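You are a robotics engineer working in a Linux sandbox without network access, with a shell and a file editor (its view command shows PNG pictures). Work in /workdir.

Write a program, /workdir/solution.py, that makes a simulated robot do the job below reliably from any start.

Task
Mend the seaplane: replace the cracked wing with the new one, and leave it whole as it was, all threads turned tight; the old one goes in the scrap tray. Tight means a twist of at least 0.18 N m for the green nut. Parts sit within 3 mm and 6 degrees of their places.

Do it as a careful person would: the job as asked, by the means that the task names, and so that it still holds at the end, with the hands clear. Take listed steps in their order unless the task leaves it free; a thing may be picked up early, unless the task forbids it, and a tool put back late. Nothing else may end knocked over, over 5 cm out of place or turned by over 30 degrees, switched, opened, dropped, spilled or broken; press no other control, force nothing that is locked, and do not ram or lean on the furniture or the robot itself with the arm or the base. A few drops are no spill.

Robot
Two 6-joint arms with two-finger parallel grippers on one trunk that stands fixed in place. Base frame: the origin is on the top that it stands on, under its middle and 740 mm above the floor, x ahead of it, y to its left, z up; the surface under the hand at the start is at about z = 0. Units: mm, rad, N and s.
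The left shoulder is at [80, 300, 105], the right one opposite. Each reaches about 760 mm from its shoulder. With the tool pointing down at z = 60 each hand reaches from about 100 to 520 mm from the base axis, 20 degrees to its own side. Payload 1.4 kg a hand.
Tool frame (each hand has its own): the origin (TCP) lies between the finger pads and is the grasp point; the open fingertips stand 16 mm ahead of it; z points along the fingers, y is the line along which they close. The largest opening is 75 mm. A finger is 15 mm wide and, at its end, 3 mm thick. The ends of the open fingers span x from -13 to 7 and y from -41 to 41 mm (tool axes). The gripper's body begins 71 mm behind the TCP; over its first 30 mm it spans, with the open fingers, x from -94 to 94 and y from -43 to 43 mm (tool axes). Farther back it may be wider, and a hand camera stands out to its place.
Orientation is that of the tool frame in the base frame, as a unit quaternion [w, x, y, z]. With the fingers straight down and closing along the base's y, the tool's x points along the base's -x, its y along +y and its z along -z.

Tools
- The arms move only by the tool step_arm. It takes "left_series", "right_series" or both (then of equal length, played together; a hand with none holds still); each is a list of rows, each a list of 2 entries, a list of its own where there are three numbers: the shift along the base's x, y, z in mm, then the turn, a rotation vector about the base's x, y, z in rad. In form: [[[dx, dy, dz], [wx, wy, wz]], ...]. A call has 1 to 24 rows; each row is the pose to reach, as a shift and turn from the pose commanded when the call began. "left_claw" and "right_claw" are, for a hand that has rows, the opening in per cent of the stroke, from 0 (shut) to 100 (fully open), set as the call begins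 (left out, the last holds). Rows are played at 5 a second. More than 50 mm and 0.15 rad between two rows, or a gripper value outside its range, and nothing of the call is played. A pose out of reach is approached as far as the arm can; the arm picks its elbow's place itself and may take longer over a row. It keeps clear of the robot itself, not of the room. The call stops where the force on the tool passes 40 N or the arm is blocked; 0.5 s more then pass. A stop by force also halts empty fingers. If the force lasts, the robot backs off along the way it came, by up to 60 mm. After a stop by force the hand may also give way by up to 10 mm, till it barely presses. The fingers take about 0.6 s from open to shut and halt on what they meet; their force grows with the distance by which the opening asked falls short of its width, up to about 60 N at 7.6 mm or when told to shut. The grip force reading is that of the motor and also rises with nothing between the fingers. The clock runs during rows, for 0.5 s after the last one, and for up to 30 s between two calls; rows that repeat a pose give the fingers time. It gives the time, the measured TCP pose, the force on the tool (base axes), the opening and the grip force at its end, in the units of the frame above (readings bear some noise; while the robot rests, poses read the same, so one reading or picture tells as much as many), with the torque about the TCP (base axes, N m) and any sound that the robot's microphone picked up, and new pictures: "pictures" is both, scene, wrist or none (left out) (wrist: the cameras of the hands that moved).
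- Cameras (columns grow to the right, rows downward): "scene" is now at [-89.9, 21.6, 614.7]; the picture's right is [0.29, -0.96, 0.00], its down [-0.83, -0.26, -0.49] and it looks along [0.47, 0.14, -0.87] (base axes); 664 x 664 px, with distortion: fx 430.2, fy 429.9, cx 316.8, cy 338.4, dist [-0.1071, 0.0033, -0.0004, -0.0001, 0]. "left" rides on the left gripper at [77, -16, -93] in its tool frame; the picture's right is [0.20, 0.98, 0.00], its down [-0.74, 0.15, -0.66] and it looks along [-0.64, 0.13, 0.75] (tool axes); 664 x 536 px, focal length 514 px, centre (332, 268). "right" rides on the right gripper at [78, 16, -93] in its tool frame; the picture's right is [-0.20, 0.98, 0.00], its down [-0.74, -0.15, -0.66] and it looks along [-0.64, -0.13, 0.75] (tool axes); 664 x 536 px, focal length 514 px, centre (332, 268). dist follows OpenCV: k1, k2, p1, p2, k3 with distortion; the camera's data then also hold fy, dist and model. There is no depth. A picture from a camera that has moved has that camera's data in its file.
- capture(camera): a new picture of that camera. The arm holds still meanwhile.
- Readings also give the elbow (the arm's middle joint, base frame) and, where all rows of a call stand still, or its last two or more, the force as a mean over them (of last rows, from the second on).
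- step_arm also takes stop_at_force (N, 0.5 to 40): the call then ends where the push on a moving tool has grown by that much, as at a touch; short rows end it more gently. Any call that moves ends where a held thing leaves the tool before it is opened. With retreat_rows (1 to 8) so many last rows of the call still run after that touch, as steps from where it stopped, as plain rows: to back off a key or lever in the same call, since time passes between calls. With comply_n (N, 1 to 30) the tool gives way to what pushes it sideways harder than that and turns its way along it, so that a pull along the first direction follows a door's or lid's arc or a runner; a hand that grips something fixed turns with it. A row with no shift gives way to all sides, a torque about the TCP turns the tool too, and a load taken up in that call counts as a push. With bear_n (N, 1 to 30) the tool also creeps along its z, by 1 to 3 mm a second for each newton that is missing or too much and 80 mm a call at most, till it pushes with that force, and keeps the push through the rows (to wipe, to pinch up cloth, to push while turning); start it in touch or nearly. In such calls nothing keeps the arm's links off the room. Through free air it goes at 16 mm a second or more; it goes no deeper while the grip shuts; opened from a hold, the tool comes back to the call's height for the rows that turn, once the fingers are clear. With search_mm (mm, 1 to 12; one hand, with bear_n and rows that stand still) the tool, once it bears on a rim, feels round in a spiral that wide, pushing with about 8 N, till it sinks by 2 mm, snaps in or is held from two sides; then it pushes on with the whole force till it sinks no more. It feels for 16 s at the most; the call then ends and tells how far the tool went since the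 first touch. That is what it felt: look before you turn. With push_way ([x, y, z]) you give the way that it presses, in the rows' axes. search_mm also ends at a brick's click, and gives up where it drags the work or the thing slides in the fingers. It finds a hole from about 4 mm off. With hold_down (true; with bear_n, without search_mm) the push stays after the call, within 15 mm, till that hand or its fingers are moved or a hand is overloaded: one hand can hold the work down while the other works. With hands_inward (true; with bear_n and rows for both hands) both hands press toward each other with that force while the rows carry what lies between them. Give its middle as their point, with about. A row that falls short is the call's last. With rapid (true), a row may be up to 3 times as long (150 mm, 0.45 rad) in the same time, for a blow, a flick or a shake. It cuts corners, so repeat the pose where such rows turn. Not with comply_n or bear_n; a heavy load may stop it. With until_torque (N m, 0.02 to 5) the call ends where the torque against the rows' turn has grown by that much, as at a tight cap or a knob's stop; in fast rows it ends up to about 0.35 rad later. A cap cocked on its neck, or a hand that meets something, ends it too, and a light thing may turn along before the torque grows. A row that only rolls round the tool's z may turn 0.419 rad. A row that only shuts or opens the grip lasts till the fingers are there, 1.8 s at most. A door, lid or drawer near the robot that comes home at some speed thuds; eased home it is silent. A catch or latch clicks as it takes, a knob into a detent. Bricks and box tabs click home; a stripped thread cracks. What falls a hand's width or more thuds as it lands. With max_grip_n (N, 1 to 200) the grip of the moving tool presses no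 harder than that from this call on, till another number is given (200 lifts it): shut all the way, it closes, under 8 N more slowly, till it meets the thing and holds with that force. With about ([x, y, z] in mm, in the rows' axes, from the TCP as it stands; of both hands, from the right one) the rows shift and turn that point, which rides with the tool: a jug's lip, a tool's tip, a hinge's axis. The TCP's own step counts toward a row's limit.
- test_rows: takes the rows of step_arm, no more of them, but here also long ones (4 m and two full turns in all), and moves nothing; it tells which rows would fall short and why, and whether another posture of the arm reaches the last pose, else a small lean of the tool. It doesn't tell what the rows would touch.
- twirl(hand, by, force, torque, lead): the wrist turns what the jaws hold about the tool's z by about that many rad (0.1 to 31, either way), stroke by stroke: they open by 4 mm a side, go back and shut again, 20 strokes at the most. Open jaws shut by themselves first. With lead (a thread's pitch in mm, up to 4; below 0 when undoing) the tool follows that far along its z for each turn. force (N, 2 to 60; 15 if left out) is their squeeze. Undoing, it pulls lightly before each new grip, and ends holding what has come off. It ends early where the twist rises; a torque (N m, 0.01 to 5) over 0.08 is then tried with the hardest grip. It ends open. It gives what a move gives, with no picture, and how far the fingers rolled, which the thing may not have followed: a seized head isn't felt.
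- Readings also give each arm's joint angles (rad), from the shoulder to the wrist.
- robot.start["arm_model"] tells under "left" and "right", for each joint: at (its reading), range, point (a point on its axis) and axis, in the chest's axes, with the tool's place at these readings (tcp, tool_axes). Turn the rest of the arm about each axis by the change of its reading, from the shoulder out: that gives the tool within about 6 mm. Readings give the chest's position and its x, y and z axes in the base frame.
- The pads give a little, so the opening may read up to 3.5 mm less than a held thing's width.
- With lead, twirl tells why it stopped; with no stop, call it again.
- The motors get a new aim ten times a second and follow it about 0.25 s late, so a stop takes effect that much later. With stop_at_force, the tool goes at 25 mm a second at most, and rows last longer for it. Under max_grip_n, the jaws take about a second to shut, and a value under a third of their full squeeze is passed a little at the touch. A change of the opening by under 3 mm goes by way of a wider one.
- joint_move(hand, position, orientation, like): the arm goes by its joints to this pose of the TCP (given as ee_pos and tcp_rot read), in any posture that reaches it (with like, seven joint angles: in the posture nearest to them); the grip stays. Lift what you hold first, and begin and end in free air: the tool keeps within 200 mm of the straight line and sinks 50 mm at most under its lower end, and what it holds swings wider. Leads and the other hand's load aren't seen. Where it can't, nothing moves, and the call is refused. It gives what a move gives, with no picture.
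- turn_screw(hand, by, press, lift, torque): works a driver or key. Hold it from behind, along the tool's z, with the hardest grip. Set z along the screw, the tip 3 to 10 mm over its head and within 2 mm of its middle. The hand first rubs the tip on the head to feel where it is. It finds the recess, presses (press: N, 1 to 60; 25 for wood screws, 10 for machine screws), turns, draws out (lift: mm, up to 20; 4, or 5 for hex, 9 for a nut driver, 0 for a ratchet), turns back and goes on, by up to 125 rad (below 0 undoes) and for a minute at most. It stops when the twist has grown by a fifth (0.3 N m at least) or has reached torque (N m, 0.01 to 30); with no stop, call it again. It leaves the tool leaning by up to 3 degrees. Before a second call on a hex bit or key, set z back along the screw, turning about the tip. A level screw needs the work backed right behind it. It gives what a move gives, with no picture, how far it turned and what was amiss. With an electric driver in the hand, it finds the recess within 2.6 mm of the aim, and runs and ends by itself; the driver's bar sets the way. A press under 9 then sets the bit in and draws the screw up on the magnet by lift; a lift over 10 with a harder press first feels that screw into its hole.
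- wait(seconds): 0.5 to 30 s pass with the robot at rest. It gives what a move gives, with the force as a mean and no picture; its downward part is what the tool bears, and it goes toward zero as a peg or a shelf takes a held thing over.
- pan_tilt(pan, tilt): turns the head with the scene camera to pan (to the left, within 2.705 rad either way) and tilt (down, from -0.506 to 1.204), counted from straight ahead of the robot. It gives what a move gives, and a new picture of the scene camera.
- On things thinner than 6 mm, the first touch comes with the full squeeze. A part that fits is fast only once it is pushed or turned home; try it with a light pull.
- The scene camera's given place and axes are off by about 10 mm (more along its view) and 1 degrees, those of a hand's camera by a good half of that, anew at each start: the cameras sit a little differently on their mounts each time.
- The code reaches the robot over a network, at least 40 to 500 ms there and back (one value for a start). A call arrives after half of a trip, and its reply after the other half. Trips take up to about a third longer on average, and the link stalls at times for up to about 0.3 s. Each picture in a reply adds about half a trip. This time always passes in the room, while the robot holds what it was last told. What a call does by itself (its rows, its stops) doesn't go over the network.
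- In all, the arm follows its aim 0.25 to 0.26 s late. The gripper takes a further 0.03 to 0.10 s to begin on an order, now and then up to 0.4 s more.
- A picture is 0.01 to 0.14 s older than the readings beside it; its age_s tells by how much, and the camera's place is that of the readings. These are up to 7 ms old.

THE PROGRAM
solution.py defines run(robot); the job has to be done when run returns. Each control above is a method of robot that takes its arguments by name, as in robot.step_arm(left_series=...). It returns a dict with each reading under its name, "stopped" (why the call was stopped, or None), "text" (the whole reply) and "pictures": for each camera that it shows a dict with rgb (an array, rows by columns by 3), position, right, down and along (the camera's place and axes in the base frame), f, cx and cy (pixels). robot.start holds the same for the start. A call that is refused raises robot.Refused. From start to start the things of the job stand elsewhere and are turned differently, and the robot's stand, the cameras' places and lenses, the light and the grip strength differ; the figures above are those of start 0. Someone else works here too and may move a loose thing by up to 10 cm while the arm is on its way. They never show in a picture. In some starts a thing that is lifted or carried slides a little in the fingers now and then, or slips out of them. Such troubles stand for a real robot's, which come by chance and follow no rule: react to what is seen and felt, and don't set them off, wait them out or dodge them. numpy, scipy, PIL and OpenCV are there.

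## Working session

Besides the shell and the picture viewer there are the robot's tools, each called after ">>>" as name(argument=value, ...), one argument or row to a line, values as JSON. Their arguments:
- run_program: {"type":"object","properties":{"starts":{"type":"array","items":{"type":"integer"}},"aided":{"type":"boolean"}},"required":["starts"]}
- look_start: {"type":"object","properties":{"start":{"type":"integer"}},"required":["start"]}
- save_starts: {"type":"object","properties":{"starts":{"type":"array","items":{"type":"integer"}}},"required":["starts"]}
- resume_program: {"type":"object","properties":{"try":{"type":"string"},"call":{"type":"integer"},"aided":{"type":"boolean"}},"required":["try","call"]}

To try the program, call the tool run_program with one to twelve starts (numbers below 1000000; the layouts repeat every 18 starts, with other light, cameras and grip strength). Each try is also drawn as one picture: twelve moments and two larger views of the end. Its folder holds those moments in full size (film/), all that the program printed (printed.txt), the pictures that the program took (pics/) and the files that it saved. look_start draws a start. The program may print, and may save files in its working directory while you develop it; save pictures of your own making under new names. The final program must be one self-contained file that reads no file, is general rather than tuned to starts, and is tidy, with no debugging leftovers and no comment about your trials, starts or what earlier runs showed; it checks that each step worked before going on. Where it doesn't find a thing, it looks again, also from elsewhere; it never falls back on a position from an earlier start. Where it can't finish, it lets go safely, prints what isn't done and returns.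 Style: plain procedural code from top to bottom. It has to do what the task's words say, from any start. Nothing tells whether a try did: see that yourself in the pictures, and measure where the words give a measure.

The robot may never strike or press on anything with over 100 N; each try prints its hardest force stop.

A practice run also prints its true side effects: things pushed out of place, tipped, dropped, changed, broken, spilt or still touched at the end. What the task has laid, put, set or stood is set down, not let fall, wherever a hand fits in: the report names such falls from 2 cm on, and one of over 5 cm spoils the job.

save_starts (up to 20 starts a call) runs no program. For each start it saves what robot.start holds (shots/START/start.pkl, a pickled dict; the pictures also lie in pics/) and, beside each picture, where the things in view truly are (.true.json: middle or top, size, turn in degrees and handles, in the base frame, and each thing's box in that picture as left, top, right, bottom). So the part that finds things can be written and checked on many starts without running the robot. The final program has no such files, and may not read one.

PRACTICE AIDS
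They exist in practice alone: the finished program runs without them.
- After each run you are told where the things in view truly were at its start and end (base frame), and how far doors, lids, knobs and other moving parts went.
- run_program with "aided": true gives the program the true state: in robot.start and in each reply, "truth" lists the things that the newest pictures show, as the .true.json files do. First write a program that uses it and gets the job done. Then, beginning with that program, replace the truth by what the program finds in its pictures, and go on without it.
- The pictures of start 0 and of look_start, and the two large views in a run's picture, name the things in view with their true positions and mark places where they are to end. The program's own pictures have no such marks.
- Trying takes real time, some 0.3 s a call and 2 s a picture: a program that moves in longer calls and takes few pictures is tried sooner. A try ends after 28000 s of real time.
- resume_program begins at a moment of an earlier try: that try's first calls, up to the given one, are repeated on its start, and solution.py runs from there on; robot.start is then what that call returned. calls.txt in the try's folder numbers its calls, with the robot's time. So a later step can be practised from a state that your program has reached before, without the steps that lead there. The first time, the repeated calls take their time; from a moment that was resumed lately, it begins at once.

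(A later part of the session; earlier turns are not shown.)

```bash
cd /workdir && cat src/30_vision.py src/40_arm.py
```

```text
# ---------------------------------------------------------------- pictures

def make_view(picture):
    """A picture with its lens and, for each paint, how much each pixel looks like it."""
    rgb = np.asarray(picture['rgb'], np.float32) / 255
    hue, sat, val = cv2.split(cv2.cvtColor(cv2.GaussianBlur(rgb, (0, 0), 0.6), cv2.COLOR_RGB2HSV))
    hue = (hue + 60) % 360 - 60
    lit = ramp(val, 0.07, 0.14)
    greenish = ramp(hue - 11 * ramp(val, 0.4, 0.75), 51, 56)
    paint = {RED: ramp(hue, -25, -14) * ramp(hue, 22, 17) * ramp(sat, 0.45, 0.58) * lit,
             YELLOW: ramp(hue, 36, 41) * (1 - greenish) * ramp(sat, 0.42, 0.54) * ramp(val, 0.2, 0.3),
             GREEN: greenish * ramp(hue, 150, 135) * ramp(sat, 0.28, 0.38) * lit,
             BLUE: ramp(hue, 208, 215) * ramp(hue, 262, 245) * ramp(sat, 0.29, 0.38) * lit,
             WOOD: ramp(hue, 16, 21) * ramp(hue, 44, 40) * ramp(sat, 0.28, 0.35) * ramp(sat, 0.8, 0.7)
             * ramp(val, 0.18, 0.26),
             DARK: ramp(val, 0.42, 0.30) * ramp(sat * val, 0.16, 0.10)}
    u, _, vt = np.linalg.svd(np.array([picture['right'], picture['down'], picture['along']], float).T)
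    return dict(rgb=rgb, paint=paint, pose=frame(u @ vt, picture['position']), fingers=[],
                focal=np.array([picture['f'], picture.get('fy', picture['f'])]),
                centre=np.array([picture['cx'], picture['cy']]) - 0.5,
                lens=np.array(picture.get('dist', np.zeros(5)), float))


def project(view, points):
    """Pixels of points that are given in the camera's frame."""
    xy = points[..., :2] / np.maximum(points[..., 2:], 5)
    k1, k2, p1, p2, k3 = view['lens']
    if k1:
        x, y = xy[..., 0], xy[..., 1]
        r = np.minimum(x * x + y * y, 2.5)
        g = 1 + r * (k1 + r * (k2 + r * k3))
        xy = np.stack([x * g + 2 * p1 * x * y + p2 * (r + 2 * x * x),
                       y * g + p1 * (r + 2 * y * y) + 2 * p2 * x * y], -1)
    return xy * view['focal'] + view['centre']


def paint_table(view):
    """Add to a picture of the whole table the paints OTHER (all but bare table) and GREY (the tray's)."""
    rgb = cv2.GaussianBlur(view['rgb'], (0, 0), 1.2)
    total = rgb.sum(2) + 0.05
    tint = np.dstack([(rgb[..., 2] - rgb[..., 0]) / total, (3 * rgb[..., 1] - rgb.sum(2)) / total, total])
    x, y = np.meshgrid(np.arange(120, 460, 10), np.arange(-400, 400, 10))
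    pixels = project(view, apply(inv(view['pose']), np.c_[x.ravel(), y.ravel(), 0 * x.ravel()])).astype(int)
    pixels = pixels[((pixels >= 0) & (pixels < rgb.shape[1::-1])).all(1)]
    samples = tint[pixels[:, 1], pixels[:, 0]]
    blue, green, light = np.median(samples[samples[:, 0] > np.percentile(samples[:, 0], 30)], axis=0)
    view['paint'][OTHER] = 1 - (ramp(tint[..., 0] - blue, -0.055, -0.04) * ramp(tint[..., 0] - blue, 0.10, 0.07)
                                * ramp(np.abs(tint[..., 1] - green), 0.06, 0.04) * ramp(total / light, 0.35, 0.5))
    view['paint'][GREY] = (np.maximum(view['paint'][OTHER], ramp(total / light, 0.7, 0.6))
                           * ramp(total / light, 0.9, 0.7) * ramp(np.ptp(rgb, axis=2), 0.16, 0.10))


def cast(things, rays):
    """Depth and paint of the first solid on each ray; things are (model, pose in the camera's frame)."""
    depth, paint = np.full(len(rays), np.inf), np.full(len(rays), -1)
    for shape, T in things:
        ways, eye = rays @ T[:3, :3], inv(T)[:3, 3]
        for piece in shape['solids']:
            slope = ways @ piece['planes'][:, :3].T
            slope[np.abs(slope) < 1e-9] = 1e-9
            t = -(piece['planes'][:, :3] @ eye + piece['planes'][:, 3]) / slope
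            enter, leave = np.where(slope < 0, t, 0).max(1), np.where(slope > 0, t, np.inf).min(1)
            hit = (enter < leave) & (enter < depth)
            depth[hit], paint[hit] = enter[hit], piece['paint']
    return depth, paint


def outline(view, shape, T, things):
    """The edge points of a shape at T that should show: in its frame, as pixels, their normals, paints."""
    sight = unit(shape['points'] - inv(T)[:3, 3])
    a, b = (shape['first'] * sight).sum(1), (shape['second'] * sight).sum(1)
    k = np.nonzero(np.where(shape['flat'], a < -0.2, a * b < 0))[0]
    out = unit(np.cross(sight[k], shape['tangent'][k]))
    out *= np.sign((out * shape['outward'][k]).sum(1))[:, None]
    points = shape['points'][k] + out * shape['bevel'][k, None]
    seen, out = apply(T, points), out @ T[:3, :3].T
    pixels = project(view, seen)
    ok = ((seen[:, 2] > 20) & (pixels > 4).all(1) & (pixels < np.array(view['rgb'].shape[1::-1]) - 5).all(1)
          & (np.abs(seen[:, :2]).max(1) < 1.1 * seen[:, 2]))
    k, points, seen, out, pixels = k[ok], points[ok], seen[ok], out[ok], pixels[ok]
    run = unit(project(view, seen + 0.5 * shape['tangent'][k] @ T[:3, :3].T) - pixels)
    normals = np.c_[run[:, 1], -run[:, 0]]
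    normals *= np.sign((normals * (project(view, seen + 0.5 * out) - pixels)).sum(1))[:, None]
    aside = out * (2.2 * seen[:, 2:] / view['focal'][0])
    depth, paint = cast(things, unit(np.vstack([seen - aside, seen + aside])))
    depth, paint = depth.reshape(2, -1) - np.linalg.norm(seen, axis=1), paint.reshape(2, -1)
    own, slack = shape['paint'][k], 3 + 4 * np.linalg.norm(aside, axis=1)
    ok = np.where(shape['flat'][k], (np.abs(depth) < slack).all(0),
                  (paint[0] == own) & (paint[1] != own) & (depth[0] > -12 - slack) & (depth[1] > -slack))
    return points[ok], pixels[ok], normals[ok], own[ok]


def profiles(image, pixels, normals, steps):
    q = (pixels[:, None] + normals[:, None] * steps[..., None]).astype(np.float32)
    return cv2.remap(image, q[..., 0], q[..., 1], cv2.INTER_LINEAR, borderMode=cv2.BORDER_REPLICATE)


def find_edges(view, pixels, normals, paints, reach):
    """Where along each normal the paint ends, to a fraction of a pixel, and whether it clearly does."""
    steps = np.arange(-reach - 3.0, reach + 4)[None]
    inside = np.zeros((len(pixels), steps.size))
    for paint in np.unique(paints):
        k = paints == paint
        if paint in view['paint']:
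            inside[k] = profiles(view['paint'][paint], pixels[k], normals[k], steps)
        else:
            bright = profiles(view['rgb'], pixels[k], normals[k], steps).max(2)
            bright = ramp(bright / np.maximum(np.percentile(bright, 80, axis=1)[:, None], 0.05), 0.6, 0.9)
            inside[k] = bright if paint == FACE else 1 - bright
    n = 2 * reach + 1
    score = sum(inside[:, i:n + i] - inside[:, i + 4:n + i + 4] for i in range(3)) / 3
    best = (score - 0.25 * np.abs(steps[:, 3:-3]) / reach).argmax(1)
    offset = best - float(reach)
    for _ in range(2):
        colour = profiles(view['rgb'], pixels, normals, offset[:, None] + np.arange(-3, 3.1, 0.5))
        beyond = colour[:, -3:].mean(1)
        step = colour[:, :3].mean(1) - beyond
        share = ((colour[:, 2:-2] - beyond[:, None]) * step[:, None]).sum(2)
        offset += 0.5 * np.clip(share / np.maximum((step * step).sum(1), 1e-4)[:, None], 0, 1).sum(1) - 2.25
    ok = ((score[np.arange(len(best)), best] > 0.5) & (np.linalg.norm(step, axis=1) > 0.08)
          & (np.abs(offset - best + reach) < 2.2))
    return pixels + normals * offset[:, None], ok


def fit(view, group, guess, spread, others=(), reach=12, prior=None):
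    """Fit a rigid group of (model, place in the group) to the picture's edges.

    `spread` is how far (mm and rad, in the group's axes) it may lie from `prior`, by default the guess.
    `others` are (model, pose) that may hide it. Gives the pose, the number of edge points
    that agree, their share of those that should show, and the pose's uncertainty.
    """
    camera = inv(view['pose'])
    T, T0 = camera @ guess, camera @ (guess if prior is None else prior)
    fixed = [(shape, camera @ X) for shape, X in others] + view['fingers']
    stiff = np.diag(1 / np.array(spread, float) ** 2)
    reaches = [int(reach)]
    while reaches[-1] > 3:
        reaches.append(max(3, int(reaches[-1] * 0.65)))
    for width in [reaches[0]] + reaches + [3]:
        things = [(shape, T @ X) for shape, X in group] + fixed
        found = [outline(view, shape, T @ X, things) for shape, X in group]
        points = np.vstack([apply(X, f[0]) for f, (_, X) in zip(found, group)])
        pixels, normals, paints = (np.concatenate([f[i] for f in found]) for i in (1, 2, 3))
        expected = len(points)
        if expected < 8:
            return SimpleNamespace(pose=guess, count=0, share=0.0, expected=expected, doubt=np.array(spread))
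        pixels, ok = find_edges(view, pixels, normals, paints, width)
        points, pixels, normals = points[ok], pixels[ok], normals[ok]
        scale = max(0.7, width / 4)
        for _ in range(4):
            seen = apply(T, points)
            here = project(view, seen)
            miss = ((here - pixels) * normals).sum(1)
            slope = np.stack([((project(view, seen + 0.01 * axis) - here) * normals).sum(1) * 100
                              for axis in T[:3, :3].T], 1)
            J = np.c_[slope, np.cross(points, slope)]
            weight = 1 / (1 + (miss / scale) ** 2) / (2.2 * scale) ** 2
            H = J.T @ (J * weight[:, None]) + stiff
            T = T @ twist(-np.linalg.solve(H, J.T @ (weight * miss) + stiff @ untwist(inv(T0) @ T)))
    count = int((np.abs(miss) < 1.3).sum())
    return SimpleNamespace(pose=view['pose'] @ T, count=count, share=count / expected, expected=expected,
                           doubt=np.sqrt(np.diag(np.linalg.inv(H))))


CELL = 2.5
AREA = (-20.0, 760.0, -620.0, 620.0)


def from_above(view, image, z, outside=0.0):
    """An image laid onto the level z, in cells of the table's area (rows along y, columns along x)."""
    x, y = np.meshgrid(np.arange(AREA[0], AREA[1], CELL), np.arange(AREA[2], AREA[3], CELL))
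    seen = apply(inv(view['pose']), np.stack([x, y, np.full(x.shape, z)], -1))
    pixels = project(view, seen).astype(np.float32)
    pixels[(seen[..., 2] < 20) | (np.abs(seen[..., :2]).max(-1) > 1.2 * seen[..., 2])] = -10
    return cv2.remap(image.astype(np.float32), pixels[..., 0], pixels[..., 1], cv2.INTER_LINEAR,
                     borderValue=outside)


def stencil(polygon, yaw, size):
    """A polygon as a filter: +1 in all on its inside, -1 in all on a band round it."""
    inside = np.zeros((2 * size + 1, 2 * size + 1), np.uint8)
    cv2.fillPoly(inside, [np.round((polygon @ rz(yaw)[:2, :2].T / CELL + size) * 16).astype(np.int32)], 1, shift=4)
    band = cv2.dilate(inside, np.ones((9, 9), np.uint8)) - cv2.dilate(inside, np.ones((5, 5), np.uint8))
    return (inside / inside.sum() - 0.7 * band / band.sum()).astype(np.float32)


def search(view, tops, z, yaws, near=None, within=150.0, count=4):
    """The level poses at the height z where the painted tops show best, as (score, pose)."""
    layers = [from_above(view, view['paint'][paint], z + height) for paint, height, _ in tops]
    size = int(max(np.linalg.norm(polygon, axis=1).max() for _, _, polygon in tops) / CELL) + 6
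    scores = np.array([sum(cv2.filter2D(layer, -1, stencil(top[2], yaw, size), borderType=cv2.BORDER_CONSTANT)
                           for layer, top in zip(layers, tops)) for yaw in yaws]) / len(tops)
    best, which = scores.max(0), scores.argmax(0)
    x, y = np.meshgrid(np.arange(AREA[0], AREA[1], CELL), np.arange(AREA[2], AREA[3], CELL))
    if near is not None:
        best[np.hypot(x - near[0], y - near[1]) > within] = -1
    found = []
    for _ in range(count):
        k = np.unravel_index(best.argmax(), best.shape)
        if best[k] > 0.2:
            found.append((float(best[k]), at(x[k], y[k], z, yaws[which[k]])))
        best[np.hypot(x - x[k], y - y[k]) < 25] = -1
    return found


# ---------------------------------------------------------------- the arms' geometry

LOWEST = np.radians([-140, -88, -88, -176, -88, -118])
HIGHEST = np.radians([140, 118, 85, -2, 88, 118])
DOWN = np.diag([-1.0, 1.0, -1.0])
WRIST_TO_TCP = np.array([44, 0, 166.3])
UPPER_ARM, FOREARM = 264.03, np.array([245.0, 0, 60])
PLAY = 0.11 * DEG
OPEN = 75.0


def foot(hand):
    return np.array([60, 300 * SIDE[hand], 0.0])


def tool_pose(hand, a):
    """The tool's pose at these joint angles."""
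    pitch = np.cumsum(a[1:4])
    wrist = [20, 0, 105] + ry(pitch[0]) @ [0, 0, UPPER_ARM] + ry(pitch[1]) @ FOREARM + ry(pitch[2]) @ [0, 0, -74]
    R = rz(a[0]) @ ry(pitch[2]) @ rx(a[4]) @ rz(a[5]) @ DOWN
    return frame(R, foot(hand) + rz(a[0]) @ wrist + R @ WRIST_TO_TCP)


def joints(hand, T):
    """The joint angles for a pose of the tool; beyond its reach the arm is stretched."""
    wrist = T[:3, 3] - T[:3, :3] @ WRIST_TO_TCP - foot(hand)
    swing = np.arctan2(wrist[1], wrist[0])
    M = rz(-swing) @ T[:3, :3] @ DOWN
    pitch = np.arctan2(M[0, 2], M[2, 2])
    x, z = np.hypot(*wrist[:2]) - 20 + 74 * np.sin(pitch), wrist[2] - 105 + 74 * np.cos(pitch)
    upper, fore, far = UPPER_ARM, np.linalg.norm(FOREARM), np.hypot(x, z)
    shoulder = np.arctan2(x, z) - np.arccos(np.clip((upper ** 2 + far ** 2 - fore ** 2) / (2 * upper * far), -1, 1))
    elbow = (np.arccos(np.clip((far ** 2 - upper ** 2 - fore ** 2) / (2 * upper * fore), -1, 1))
             - np.arctan2(FOREARM[0], FOREARM[2]))
    return np.array([swing, shoulder, elbow, pitch - shoulder - elbow,
                     np.arcsin(np.clip(-M[1, 2], -1, 1)), np.arctan2(M[1, 0], M[1, 1])])


def bend(a, offsets, play):
    """What the true joint angles have more than the motors read: offsets, play and the wrist's sag."""
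    return offsets + [play, 0, 0, -0.6 * DEG * np.sin(a[1:4].sum()), -0.6 * DEG * np.sin(a[4]), 0]


def motor_angles(hand, T):
    arm = job.arm[hand]
    a = joints(hand, inv(arm.stand) @ T)
    return a - bend(a, arm.offsets, arm.play)


def true_pose(hand, a):
    arm = job.arm[hand]
    return arm.stand @ tool_pose(hand, a + bend(a, arm.offsets, arm.play))


def spare(hand, T):
    """How far the joints stay from their stops at a pose (rad)."""
    a = motor_angles(hand, T)
    return min((a - LOWEST).min(), (HIGHEST - a).min(), a[2] + 60 * DEG)


def where(hand):
    return true_pose(hand, job.arm[hand].angles)


def hand_points(width):
    """Points on the fingers and the gripper's body (tool frame), and the room that each needs."""
    points = []
    for z, back, thick in ((16, -5, 3), (6, -15, 5), (-8, -28, 8), (-22, -40, 14), (-38, -55, 20), (-55, -70, 25)):
        for side in (-1, 1):
            points += [[x, side * (width / 2 + 4), z] for x in np.linspace(back, 6, 2 + int(-back / 14))]
            points += [[6, side * (width / 2 + thick), z], [6, side * width / 2, z]]
    points += [[x, y, z] for x in np.linspace(-94, 94, 13) for y in np.linspace(-45, 45, 7) for z in (-71, -110)]
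    points += [[x, y, -160] for x in (-100, -44, 20, 94) for y in (-55, 0, 55)]
    points = np.array(points)
    return points, 10 * ramp(points[:, 2], 0, -50)


def shape_points(shape):
    return np.array([[x, y, z] for x0, x1, y0, y1, z0, z1 in shape['boxes']
                     for x in np.linspace(x0, x1, 2 + int((x1 - x0) / 12)) for y in (y0, 0, y1) for z in (z0, z1)])


def distance(points, but=()):
    """Each point's distance from the nearest known thing."""
    nearest = np.full(len(points), 1000.0)
    for name, pose in job.pose.items():
        if name not in but:
            local, boxes = apply(inv(pose), points)[:, None], SHAPES[name]['boxes']
            beyond = np.maximum(boxes[:, 0::2] - local, local - boxes[:, 1::2])
            nearest = np.minimum(nearest, (np.linalg.norm(np.maximum(beyond, 0), axis=2)
                                           + np.minimum(beyond.max(2), 0)).min(1))
    return nearest


def clearance(T, points, need=0.0, but=()):
    """The least room that points of the tool frame have to spare at the pose T."""
    points = apply(T, points)
    return (np.minimum(distance(points, but), points[:, 2]) - need).min()


# ---------------------------------------------------------------- moving

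def take_in(reply):
    """Note a reply's readings."""
    job.now = reply
    for hand in HANDS:
        arm, side = job.arm[hand], SIDE[hand]
        q, (w, x, y, z) = reply[hand + '_joint angles'], reply[hand + '_tcp_rot']
        by_joints = tool_pose(hand, np.array([-side * q[0], q[1], q[3] - np.pi / 2, q[4] - np.pi / 2,
                                              side * (q[5] - np.pi / 2), side * q[6]]))
        read = blend(frame(Rotation.from_quat([x, y, z, w]).as_matrix()), by_joints, 0.5)
        read[:3, 3] = reply[hand + '_ee_pos']
        angles = joints(hand, read)
        arm.play = float(np.clip(arm.play - (angles[0] - arm.angles[0]), -PLAY, PLAY))
        arm.angles, arm.width = angles, reply[hand + '_grip_width']
    return reply


def order(tool, **how):
    return take_in(getattr(job.robot, tool)(**how))


def play_rows(hand, path, width=None, **how):
    """Play a list of motor angles, one a row; gives why it stopped early, if it did."""
    arm = job.arm[hand]
    if width is not None:
        how[hand + '_claw'] = float(np.clip(100 * width / OPEN, 0, 100))
    poses = [tool_pose(hand, a) for a in path]
    while poses:
        start, rows = tool_pose(hand, arm.angles), []
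        while poses and len(rows) < 24 and (not rows or gap(start, poses[0])[1] < 3.0):
            T = poses.pop(0)
            rows.append([(T[:3, 3] - start[:3, 3]).tolist(), turn_of(T[:3, :3] @ start[:3, :3].T).tolist()])
        stopped = order('step_arm', **{hand + '_series': rows}, **how)['stopped']
        if arm.load and arm.width < THICKNESS[arm.load] - 6:
            raise Slipped(arm.load)
        if stopped:
            return stopped
    return None


def glide(hand, goal, step=20.0, rest=0, **how):
    """Take the tool straight to a pose."""
    here = where(hand)
    far, angle = gap(here, goal)
    count = int(max(far / step, angle / 0.1)) + 1
    path = [motor_angles(hand, blend(here, goal, (k + 1) / count)) for k in range(count)]
    return play_rows(hand, path + path[-1:] * rest, **how)


def settle(hand, goal, within=0.7, tries=6):
    """Correct until the tool has come to a pose, against the joints' friction."""
    for _ in range(tries):
        far, angle = gap(where(hand), goal)
        if far < within and angle < within * 0.7 * DEG:
            return True
        if glide(hand, goal, 8.0):
            break
    return False


def set_jaws(hand, width, **how):
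    return play_rows(hand, [job.arm[hand].angles] * 3, width, **how)


def swing_path(hand, corners):
    """Motor angles in short steps through the given ones."""
    path = []
    for a, b in zip(corners, corners[1:]):
        poses = [tool_pose(hand, a + (b - a) * t) for t in np.linspace(0, 1, 9)]
        far, angle = 8 * np.max([gap(A, B) for A, B in zip(poses, poses[1:])], axis=0)
        count = int(max(far / 25, angle / 0.1)) + 1
        path += [a + (b - a) * (k + 1) / count for k in range(count)]
    return path


def travel(hand, goal, width=None):
    """Take the tool, with what it holds, to a pose in free air, over the things on the table."""
    arm = job.arm[hand]
    for other in HANDS:
        if other != hand and not job.arm[other].parked:
            park(other)
    arm.parked = False
    points, need = hand_points(max(arm.width, width or 0))
    if arm.load:
        carried = apply(arm.grip, shape_points(SHAPES[arm.load]))
        points, need = np.vstack([points, carried]), np.r_[need, np.zeros(len(carried))]
    start, end = arm.angles, motor_angles(hand, goal)
    room = [clearance(true_pose(hand, a), points, need, [arm.load]) for a in (start, end)]
    best = None
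    for first, last in sorted(((i, j) for i in (0, 6, 13, 22, 34) for j in (0, 6, 13, 22, 34)), key=sum):
        raised = [a - [0, lift * DEG, 0, 0, 0, 0] for a, lift in ((start, first), (end, last))]
        corners = [start] + raised[:1] * (first > 0) + raised[1:] * (last > 0) + [end]
        path = swing_path(hand, corners)
        worst = np.inf
        for a in path[:-1]:
            T = true_pose(hand, a)
            wanted = min(25, room[0] - 1 + 0.2 * gap(T, where(hand))[0], room[1] - 1 + 0.2 * gap(T, goal)[0])
            worst = min(worst, clearance(T, points, need, [arm.load]) - wanted)
            if best and worst < best[0]:
                break
        if best is None or worst > best[0]:
            best = worst, path
        if worst >= 0:
            break
    if best[0] < -15:
        raise Stuck(f'the {hand} hand has no free way')
    return play_rows(hand, best[1], width)


def park(hand):
    """Fold the arm away to its own side."""
    if not job.arm[hand].parked:
        for arm in job.arm.values():
            arm.parked = True
        travel(hand, true_pose(hand, np.radians([75 * SIDE[hand], -35, 20, -25, 0, 0])))
        job.arm[hand].parked = True
```

```bash
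cd /workdir && cat src/50_see.py
```

```text
# ---------------------------------------------------------------- looking

HEAD_POSES = [(0.0, 1.05), (0.6, 1.05), (-0.6, 1.05), (0.0, 1.2)]
# Looks at the plane that show an arm's errors: distance, roll, sway to the side, lean (mm and degrees).
LOOKS = [(130, 0, 0, 20), (110, -50, 12, 16), (100, -100, 0, 8), (80, -20, -15, 8),
         (130, 45, 15, 32), (90, 100, 0, 8), (110, 70, -15, 16)]


def usual_mount(hand):
    s = SIDE[hand]
    u, _, vt = np.linalg.svd(np.array([[0.2027 * s, 0.9792, 0], [-0.7388, 0.1527 * s, -0.6565],
                                       [-0.6428, 0.1332 * s, 0.7544]]).T)
    return frame(u @ vt, (77.6, -16 * s, -93.7))


def jaws(hand):
    return [(FINGERS[side], at(y=side * job.arm[hand].width / 2)) for side in (-1, 1)]


def mounted(hand, view):
    """A hand's picture, placed where its camera truly is."""
    mount = job.arm[hand].mount
    return dict(view, pose=where(hand) @ mount, fingers=[(shape, inv(mount) @ X) for shape, X in jaws(hand)])


def hand_view(hand):
    play_rows(hand, [job.arm[hand].angles], pictures='wrist')
    return mounted(hand, make_view(job.now['pictures'][hand]))


def scene_view(pan=HEAD_POSES[0][0], tilt=HEAD_POSES[0][1]):
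    view = make_view(order('pan_tilt', pan=pan, tilt=tilt)['pictures']['scene'])
    view['pose'] = view['pose'] @ job.scene_mount
    paint_table(view)
    return view


def plane_group(but=()):
    """The body and the parts on it, each with its place in the plane's frame."""
    return [(SHAPES[name], inv(job.pose['body']) @ job.pose[name]) for name in job.on_plane if name not in but]


def put_plane(pose):
    shift = level(pose, 0) @ inv(job.pose['body'])
    for name in job.on_plane:
        job.pose[name] = shift @ job.pose[name]


def others(but):
    """The known parts that may hide others, with their poses."""
    for hand, arm in job.arm.items():
        if arm.load:
            job.pose[arm.load] = where(hand) @ arm.grip
    return [(SHAPES[name], pose) for name, pose in job.pose.items() if name in PLACES and name not in but]


def reach_for(view, point, doubt):
    """How many pixels an edge near a point may be off if the point is `doubt` mm off."""
    return min(90, 4 + 2 * doubt * view['focal'][0] / np.linalg.norm(view['pose'][:3, 3] - point))


def group_tops(group):
    return [(paint, X[2, 3] + z, apply(X, np.c_[polygon, np.zeros(len(polygon))])[:, :2])
            for shape, X in group for paint, z, polygon in shape['tops']]


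def sight_plane(view, doubt, tilt=0.003, but=()):
    """Fit the plane, known to about `doubt` mm, in a picture; None if it doesn't show well."""
    group, guess = plane_group(but), job.pose['body']
    hiding = others([name for name in job.on_plane if name not in but])
    spread = [doubt, doubt, 200 * tilt, tilt, tilt, doubt / 80]
    best = fit(view, group, guess, spread, hiding, reach_for(view, up(guess, 100)[:3, 3], doubt))
    if best.share < 0.6:
        for _, pose in search(view, group_tops(group), 0, yaw_of(guess) + np.arange(-60, 61, 4) * DEG,
                              guess[:2, 3], count=3):
            found = fit(view, group, pose, np.maximum(spread, [10, 10, 0, 0, 0, 0.1]), hiding, 15 + 300 * tilt)
            best = max(best, found, key=lambda f: f.count * f.share)
    return best if best.share > 0.45 and best.count > 30 else None


def follow_plane(view, doubt=4, but=()):
    """Note where the plane is now; gives its fit, or None."""
    found = sight_plane(view, doubt, but=but)
    if found:
        jump = level(found.pose, 0) @ inv(job.pose['body'])
        if gap(found.pose, job.pose['body'])[0] > 20:
            job.home = jump @ job.home
        put_plane(found.pose)
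    return found


def view_pose(hand, point, far, roll, sway=0.0, least_lean=12, room=25):
    """A pose from which the hand's camera sees a point, or None."""
    swing = np.arctan2(*(point - foot(hand))[1::-1])
    points, need = hand_points(OPEN)
    for lean in range(least_lean, 50, 4):
        R = rz(swing) @ ry(-lean * DEG) @ rx(sway * DEG) @ rz(roll * DEG) @ DOWN
        T = frame(R, point - R @ [-15, 0, far])
        while clearance(T, points, need) < room and T[2, 3] < 400:
            T = T @ at(z=-5)
        if spare(hand, T) > 6 * DEG and T[2, 3] < 400:
            return T
    return None


def arm_errors(hand, x):
    """From numbers of unit spread: the joints' offsets, how the arm stands, and where its camera sits."""
    stand = twist(np.r_[x[6:9] * [3, 3, 1.5], x[9] * 0.3 * DEG, (x[10] * 0.5 - 1) * DEG, 0])
    return (x[:6] * np.radians([1.5, 1.2, 1.2, 2.5, 2, 3]), frame(p=foot(hand)) @ stand @ frame(p=-foot(hand)),
            frame(turn(x[11:14] * 0.25 * DEG)) @ job.arm[hand].mount_by_fingers)


def solve_arms(sightings, x, start):
    """Find the arms' errors and the plane's place that best explain how the hands saw the plane."""
    middle = at(z=100)

    def unpack(x):
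        return ({'left': arm_errors('left', x[:14]), 'right': arm_errors('right', x[14:28])},
                start @ at(30 * x[28], 30 * x[29], 0, 0.1 * x[30]))

    def misses(x):
        errors, plane = unpack(x)
        rows = []
        for hand, a, play, seen in sightings:
            offsets, stand, mount = errors[hand]
            camera = stand @ tool_pose(hand, a + bend(a, offsets, play)) @ mount
            rows.append(untwist(inv(plane @ middle) @ camera @ seen @ middle) / ([0.35] * 3 + [0.12 * DEG] * 3))
        return np.r_[np.ravel(rows), x]

    for loss in ('soft_l1', 'cauchy'):
        x = least_squares(misses, x, loss=loss, f_scale=3.0, max_nfev=15, ftol=1e-3).x
    errors, plane = unpack(x)
    for hand, arm in job.arm.items():
        arm.offsets, arm.stand, arm.mount = errors[hand]
    put_plane(plane)
    job.misses = misses(x)[:-31].reshape(-1, 6)
    return x


def calibrate():
    """Look at the plane from many sides with each hand, to learn where the hands and cameras truly are."""
    sightings, x, start = [], np.zeros(31), job.pose['body']
    for hand in HANDS:
        arm, mounts, seen = job.arm[hand], [], 0
        for far, roll, sway, lean in LOOKS:
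            doubt = 25 if seen == 0 else 10 if seen < 3 else 4
            goal = view_pose(hand, up(job.pose['body'], 105)[:3, 3], far, roll * SIDE[hand], sway, lean, 20 + doubt)
            if goal is None:
                continue
            travel(hand, goal, OPEN)
            view = hand_view(hand)
            fingers = fit(dict(view, pose=usual_mount(hand), fingers=[]), jaws(hand), at(),
                          [4, 4, 4, 0.004, 0.004, 0.004], reach=30)
            if fingers.share > 0.4:
                mounts.append(untwist(fingers.pose))
                arm.mount = arm.mount_by_fingers = inv(twist(np.median(mounts, axis=0))) @ usual_mount(hand)
            view = mounted(hand, view)
            found = sight_plane(view, doubt, doubt / 250)
            if found:
                seen += 1
                sightings.append((hand, arm.angles, arm.play, inv(view['pose']) @ found.pose))
                x = solve_arms(sightings, x, start)
        if seen < 4 or not mounts:
            raise Stuck(f'the {hand} hand could not get a good look at the plane')
        park(hand)


def find_plane():
    """Find the whole plane with the head's camera."""
    group = [(SHAPES[name], PLACES[name]) for name in job.on_plane]
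    tops = [(YELLOW, 127, rounded(240, 48, 20)), BODY['tops'][0]]
    for head in HEAD_POSES:
        view = scene_view(*head)
        for _, pose in search(view, tops, 0, np.arange(0, 360, 6) * DEG, count=2):
            found = fit(view, group, pose, [30, 30, 10, 0.015, 0.015, 0.2], reach=8)
            if found.share > 0.45:
                job.pose.update({name: level(found.pose, 0) @ PLACES[name] for name in job.on_plane})
                return view, found.pose
    raise Stuck('the seaplane was not found')


def find_furniture(view):
    """Note where the tray and the leaflet stand, and how far each spot of bare table is from its border."""
    tray = search(view, TRAY['tops'], 0, np.arange(-90, 90, 3) * DEG, (330, -150), 330, 1)
    if tray and tray[0][0] > 0.45:
        job.pose['tray'] = tray[0][1]
    leaflet = search(view, LEAFLET['tops'], 0, np.arange(-15, 16, 3) * DEG, (470, 50), 200, 1)
    if leaflet and leaflet[0][0] > 0.35:
        job.pose['leaflet'] = leaflet[0][1]
    bare = cv2.medianBlur((from_above(view, view['paint'][OTHER], 0, 1.0) < 0.6).astype(np.uint8), 5)
    job.room = cv2.distanceTransform(bare, cv2.DIST_L2, 3) * CELL


def height_of(name):
    return SHAPES[name]['boxes'][0, 5]


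def symmetry(name):
    return 60 * DEG if name in NUTS else np.pi


def nearest_turn(name, pose, like):
    """Of the poses of a part that look alike, the one turned most like `like`."""
    step = symmetry(name)
    return pose @ at(yaw=step * round(wrap(yaw_of(like) - yaw_of(pose)) / step))


def candidates(view, name, z, near=None, within=150.0):
    """Level poses where a part seems to lie and no part like it is known to."""
    twins = [pose for other, pose in job.pose.items() if other != name and SHAPES[other] is SHAPES[name]]
    yaws = np.arange(0, symmetry(name), (15 if name in NUTS else 4) * DEG)
    return [(score, pose) for score, pose in search(view, SHAPES[name]['tops'], z, yaws, near, within, 6)
            if all(sight_gap(view, pose, twin) > (18 if name in NUTS else 40) for twin in twins)]


def sight_gap(view, A, B):
    """How far the middle of B lies beside the line of sight to A."""
    eye = view['pose'][:3, 3]
    return np.linalg.norm(np.cross(unit(A[:3, 3] - eye), B[:3, 3] - eye))


def sight_part(view, name, doubt=4):
    """Fit a loose part near its noted pose, or failing that anywhere around; note its pose if it shows well."""
    group, guess, hiding = [(SHAPES[name], at())], job.pose[name], others([name])
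    spread = [doubt, doubt, 2.5, 0.015, 0.015, 0.3 if name in NUTS else 0.1]
    best = fit(view, group, guess, spread, hiding, reach_for(view, guess[:3, 3], doubt))
    if best.share < 0.6:
        for z in {round(guess[2, 3]), height_of(name)}:
            for _, pose in candidates(view, name, z, guess[:2, 3])[:3]:
                found = fit(view, group, nearest_turn(name, pose, guess), spread, hiding, 18)
                best = max(best, found, key=lambda f: f.count * f.share)
    if best.share < 0.5 or best.count < 20:
        return False
    job.pose[name] = best.pose
    return True


def locate(name):
    """Search the table for a loose part with the head's camera."""
    for hand in HANDS:
        park(hand)
    for head in HEAD_POSES:
        view = scene_view(*head)
        found = candidates(view, name, height_of(name) + 14 * (name == 'new wing'))
        if found and found[0][0] > 0.5:
            job.pose[name] = nearest_turn(name, found[0][1], job.pose.get(name, at()))
            return
    raise Stuck(f'the {name} was not found')


def survey():
    """Fold the arms away, find the things, and tune the cameras to the arms."""
    for hand in HANDS:
        glide(hand, frame(ry(-30 * DEG) @ DOWN, up(where(hand), 95)[:3, 3] - [30, 0, 0]))
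        job.arm[hand].parked = False
        park(hand)
    view, seen = find_plane()
    find_furniture(view)
    calibrate()
    job.home = job.pose['body']
    job.scene_mount = inv(view['pose']) @ job.home @ inv(seen) @ view['pose']
    for head in HEAD_POSES:
        job.pose.pop('tray', None)
        find_furniture(scene_view(*head))
        if 'tray' in job.pose:
            break
    else:
        raise Stuck('the scrap tray was not found')
    locate('new wing')
    job.pose['rest'] = level(job.pose['new wing'], 0)
```

```bash
cd /workdir && cat src/60_carry.py
```

```text
# ---------------------------------------------------------------- taking and putting parts

def tip_pose(lean, z):
    """The tool with its fingertips' lowest corner at the height z, leaning about the line they close along."""
    return frame(ry(-lean) @ DOWN, (0, 0, z + 5.5 * abs(np.sin(lean)))) @ at(z=-16)


def tip_height(name):
    """How deep the fingertips reach, in the part's frame."""
    return -5.5 if name in NUTS else -2.0 if name == 'cabin' else -3.5


def grips(name):
    """The ways to hold a part, as (cost, tool pose in the part's frame), the best first."""
    offsets = [0] if name in NUTS else [0, -12, 12] if name == 'cabin' else [0, -18, 18, -55, 55]
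    ways = [(abs(lean) + 0.6 * abs(x), at(x, 0, 0, yaw + 90 * DEG * (name in NUTS)) @ tip_pose(lean * DEG, tip_height(name)))
            for x in offsets for lean in range(-30, 31, 6) for yaw in np.arange(0, 6.28, symmetry(name))]
    return sorted(ways, key=lambda way: way[0])


def gape(name):
    return THICKNESS[name] + 17


def way_out(pose, name):
    """How far a part at this pose must rise to be free."""
    local = inv(job.pose['body']) @ pose
    if np.hypot(local[0, 3], local[1, 3]) < 40 and local[2, 3] > 70:
        return STUD_TOP + height_of(name) + 9 - local[2, 3]
    return 45.0


def strain(hand, name, pose, hold):
    """The cost of gripping a part at a pose and lifting it; infinite where the hand can't."""
    T = pose @ hold
    free = min(spare(hand, T), spare(hand, up(T, way_out(pose, name) + 3))) / DEG
    points, need = hand_points(gape(name))
    if free < 3 or clearance(T, points, need, [name]) < 0:
        return np.inf
    return 3 * max(0.0, 9 - free) + 0.03 * np.linalg.norm(T[:3, 3] - foot(hand))


def choose_grip(name, goals, ways=None):
    """The best (hand, hold) to bring a part from where it is to one of some poses, or None."""
    best, least = None, np.inf
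    for cost, hand, hold in ways or [(cost, hand, hold) for cost, hold in grips(name) for hand in HANDS]:
        total = cost + strain(hand, name, job.pose[name], hold) if cost < least else np.inf
        if total < least:
            total += min((strain(hand, name, goal, hold) for goal in goals), default=0)
            if total < least:
                best, least = (hand, hold), total
    return best


def free_spots(name):
    """Poses on the table where a part may lie, clear of the other things and of the work on the plane."""
    shape = SHAPES[name]
    corners = shape_points(shape)
    corners = corners[corners[:, 2] < 0][::2]
    plane, spots = inv(job.pose['body']), []
    for yaw in np.arange(0, 360, 30) * DEG:
        for x in np.arange(110, 490, 20):
            for y in np.arange(-480, 490, 20):
                points = apply(at(x, y, height_of(name), yaw), corners)
                cells = ((points[:, :2] - [AREA[0], AREA[2]]) / CELL).astype(int)
                local = apply(plane, points)
                if ((cells >= 0).all() and (cells < job.room.shape[::-1]).all()
                        and job.room[cells[:, 1], cells[:, 0]].min() > 18
                        and np.hypot(local[:, 0], local[:, 1] - 10).min() > 135):
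                    spots.append(at(x, y, height_of(name), yaw))
    return sorted(spots, key=lambda spot: gap(spot, job.pose['body'])[0])


def choose_spot(hand, name, hold, both_hands=False):
    """A free spot near the plane where this hand can lay a part down and take it up again."""
    points, need = hand_points(OPEN)
    best, least = None, np.inf
    for spot in free_spots(name):
        cost = 0.1 * gap(spot, job.pose['body'])[0]
        if cost > least:
            break
        T = spot @ hold
        if spare(hand, up(T, 60)) < 8 * DEG or np.linalg.norm(T[:2, 3] - foot(hand)[:2]) < 190:
            continue
        local = apply(inv(job.pose['body']) @ T, points)
        if (np.hypot(local[:, 0], local[:, 1]) < 165)[local[:, 2] < 160].any():
            continue
        if distance(apply(spot, shape_points(SHAPES[name])), [name]).min() < 32:
            continue
        cost += strain(hand, name, spot, hold) + 0.05 * abs(motor_angles(hand, T)[5] - job.arm[hand].angles[5]) / DEG
        if both_hands:
            cost += min(strain(other, name, spot, way) for other in HANDS if other != hand for _, way in grips(name)[:6])
        if cost < least:
            best, least = spot, cost
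    if best is None:
        raise Stuck(f'there is no free spot for the {name}')
    return best


def look_at(hand, name, doubt):
    """Note from a new picture where a part is; gives how far off its noted pose was, or None if it doesn't show."""
    before, view = job.pose[name], hand_view(hand)
    if name in job.on_plane:
        if not follow_plane(view, doubt):
            return None
    elif not sight_part(view, name, doubt):
        return None
    far, angle = gap(before, job.pose[name])
    return far + 40 * angle * (name not in NUTS)


def close_on(hand, name, force=40):
    """Shut the jaws; tells whether they hold the part squarely."""
    set_jaws(hand, 0, max_grip_n=force)
    return -4.0 < job.arm[hand].width - THICKNESS[name] < 1.5


def note_grip(hand, name):
    arm = job.arm[hand]
    arm.load, arm.grip = name, inv(where(hand)) @ job.pose[name]
    arm.grip[1, 3] = 0
    if name in job.on_plane:
        job.on_plane.remove(name)


def let_go(hand, rise=45.0):
    """Open the jaws and lift the hand."""
    arm = job.arm[hand]
    name, arm.load = arm.load, None
    set_jaws(hand, min(OPEN, gape(name)) if name else OPEN)
    back_off(hand, rise)


def raised(hand, T, rise):
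    """A pose above T, leaning outward where the wrist could not follow otherwise."""
    T, swing = up(T, rise), motor_angles(hand, T)[0]
    for _ in range(12):
        if motor_angles(hand, T)[3] < HIGHEST[3] - 3 * DEG:
            break
        T = frame(rz(swing) @ ry(-2 * DEG) @ rz(-swing) @ T[:3, :3], T[:3, 3])
    return T


def back_off(hand, rise):
    glide(hand, raised(hand, where(hand), rise), 12.0)


def take(name, goals, ways=None):
    """Grip a part so that it can be brought to one of the goals, and lift it free. Gives the hand."""
    for _ in range(8):
        choice = choose_grip(name, goals(), ways)
        if choice is None:
            return None
        hand, hold = choice
        high = min(way_out(job.pose[name], name), 45.0)
        travel(hand, up(job.pose[name] @ hold, high), gape(name))
        off = look_at(hand, name, 7)
        if off is None:
            back_off(hand, 30)
            locate(name)
        if off is None or off > 14:
            continue
        glide(hand, up(job.pose[name] @ hold, 2 * height_of(name) + 4 if name != 'cabin' else 24), 10.0)
        off = look_at(hand, name, 3)
        if off is not None and off < 4:
            T = job.pose[name] @ hold
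            glide(hand, up(T, 2), 5.0)
            settle(hand, T, 0.8, 4)
            if gap(where(hand), T)[0] < 2.5 and close_on(hand, name):
                note_grip(hand, name)
                lift_free(hand)
                return hand
            set_jaws(hand, gape(name))
        back_off(hand, high)
    raise Stuck(f'the {name} could not be gripped')


def lift_free(hand):
    """Lift the held part straight up until it is clear of the studs, or well above the table."""
    name, start = job.arm[hand].load, where(hand)
    rise = way_out(job.pose[name], name)
    for height in np.linspace(0, rise, 2 + int(rise / 18))[1:]:
        glide(hand, up(start, height), 5.0)
    settle(hand, up(start, rise), 2.0, 3)


def check_grip(hand, view):
    """Note from a picture how the part sits in the fingers now."""
    arm = job.arm[hand]
    name, hiding = arm.load, others([arm.load])
    for doubt in (3, 12):
        yaw = 0.02 if name not in NUTS else 0.04
        axes = np.abs(inv(arm.grip)[:3, 1])
        spread = np.r_[doubt - (doubt - 0.7) * axes, yaw + doubt * 0.012 * axes]
        found = fit(view, [(SHAPES[name], at())], job.pose[name], spread, hiding,
                    reach_for(view, job.pose[name][:3, 3], doubt))
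        if found.share > 0.55:
            job.pose[name], arm.grip = found.pose, inv(where(hand)) @ found.pose
            return True
    return False


def lower(hand, goal, heights):
    """Bring the held part down over its goal through these heights; tells whether nothing blocked it."""
    T = goal @ inv(job.arm[hand].grip)
    for height in heights:
        drop = where(hand)[2, 3] - T[2, 3] - height
        stopped = glide(hand, up(T, height), max(2.0, drop / 4))
        if stopped or where(hand)[2, 3] - T[2, 3] - max(height, 0) > 3.0:
            return False
    return True


def lay_down(hand, goal):
    """Set the held part down on a level surface and let go; tells whether it lies there."""
    arm = job.arm[hand]
    name = arm.load
    travel(hand, up(goal, 45) @ inv(arm.grip))
    check_grip(hand, hand_view(hand))
    if not lower(hand, goal, (36, 18, 6, 2, -1.5)) and (where(hand) @ arm.grip)[2, 3] > goal[2, 3] + 5:
        back_off(hand, 45)
        return False
    job.pose[name] = goal
    let_go(hand, 35)
    if look_at(hand, name, 4) is None:
        raise Slipped(name)
    return True


def line_up(hand, place, gap_below):
    """Hold the part just over the studs' tips, in line with them; gives its goal, or None."""
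    arm = job.arm[hand]
    name = arm.load
    high = STUD_TOP + height_of(name) - place[2, 3]
    travel(hand, up(job.pose['body'] @ place, high + gap_below + 3) @ inv(arm.grip))
    for _ in range(5):
        view = hand_view(hand)
        before = job.pose['body'] @ place @ inv(arm.grip)
        if not (check_grip(hand, view) and follow_plane(view)):
            return None
        T = job.pose['body'] @ place @ inv(arm.grip)
        far, angle = gap(before, T)
        if far > 10:
            travel(hand, up(T, high + gap_below + 3))
        else:
            settle(hand, up(T, high + gap_below), 0.7, 4)
        if far < 1.5 and angle < 2 * DEG:
            return job.pose['body'] @ place
    return None


def slide_on(hand, place):
    """Lower the held part over the two studs and let go; tells whether it went down."""
    arm = job.arm[hand]
    name = arm.load
    high = STUD_TOP + height_of(name) - place[2, 3]
    for aside in ((0, 0), (0, 0), (1.5, 0), (-1.5, 0), (0, 1.5), (0, -1.5)):
        goal = line_up(hand, place, 6)
        if goal is None:
            continue
        heights = [high + 3.5, high + 1, high - 2, high - 6, *np.arange(high - 13, 5, -13), 2, -2]
        if lower(hand, goal @ at(*aside), heights):
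            job.pose[name] = goal
            job.on_plane.append(name)
            let_go(hand, 30)
            return True
        glide(hand, up(goal, high + 9) @ inv(arm.grip), 5.0)
    return False


def sits_right(hand, name):
    """Whether a new picture shows a part at its place on the plane."""
    view = hand_view(hand)
    plane = follow_plane(view)
    if not plane:
        return False
    place = plane.pose @ inv(job.pose['body']) @ job.pose[name]
    found = fit(view, [(SHAPES[name], at())], place, [2, 2, 2, 0.03, 0.03, 0.03], others([name]), 12)
    far, angle = gap(place, found.pose)
    return found.share > 0.5 and far < 2.8 and angle < 4 * DEG


def recover(name):
    """After a part has left the fingers: open the hands and find it again."""
    for hand, arm in job.arm.items():
        if not arm.parked:
            arm.load = None
            let_go(hand, 40)
    locate(name)


def put_aside(hand):
    name = job.arm[hand].load
    for _ in range(3):
        if lay_down(hand, choose_spot(hand, name, inv(job.arm[hand].grip))):
            return
        find_furniture(scene_view())
    raise Stuck(f'the {name} could not be laid down')


def take_off(name):
    """Lift a part off the studs and lay it on the table."""
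    try:
        hand = take(name, list)
        if hand is None:
            raise Stuck(f'the {name} is out of reach')
        put_aside(hand)
    except Slipped:
        recover(name)


def take_for(name, goals):
    """Take a part for one of the goals, by way of the other hand if no hand reaches both. Gives hand and goal."""
    hand = take(name, goals)
    if hand is None:
        hand = take(name, list)
        if hand is not None:
            lay_down(hand, choose_spot(hand, name, inv(job.arm[hand].grip), both_hands=True))
            hand = take(name, goals)
    if hand is None:
        raise Stuck(f'the {name} is out of reach')
    return hand, min(goals(), key=lambda goal: strain(hand, name, goal, inv(job.arm[hand].grip)))


def scrap(name):
    """Lay a part in the tray."""
    def goals():
        return [job.pose['tray'] @ at(0, 0, 4 + height_of(name), yaw) for yaw in (0, np.pi)]

    for _ in range(5):
        try:
            hand, goal = take_for(name, goals)
            if lay_down(hand, goal):
                return
        except Slipped:
            recover(name)
    raise Stuck(f'the {name} is not in the scrap tray')


def put_on(name):
    """Bring a part to its place on the studs."""
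    def goals():
        return [job.pose['body'] @ PLACES[name] @ at(yaw=yaw) for yaw in (0, np.pi)[:1 + (name == 'new wing')]]

    for _ in range(5):
        try:
            hand, goal = take_for(name, goals)
            if not slide_on(hand, inv(job.pose['body']) @ goal):
                put_aside(hand)
            elif sits_right(hand, name):
                return
        except Slipped:
            recover(name)
    raise Stuck(f'the {name} is not on the plane')
```

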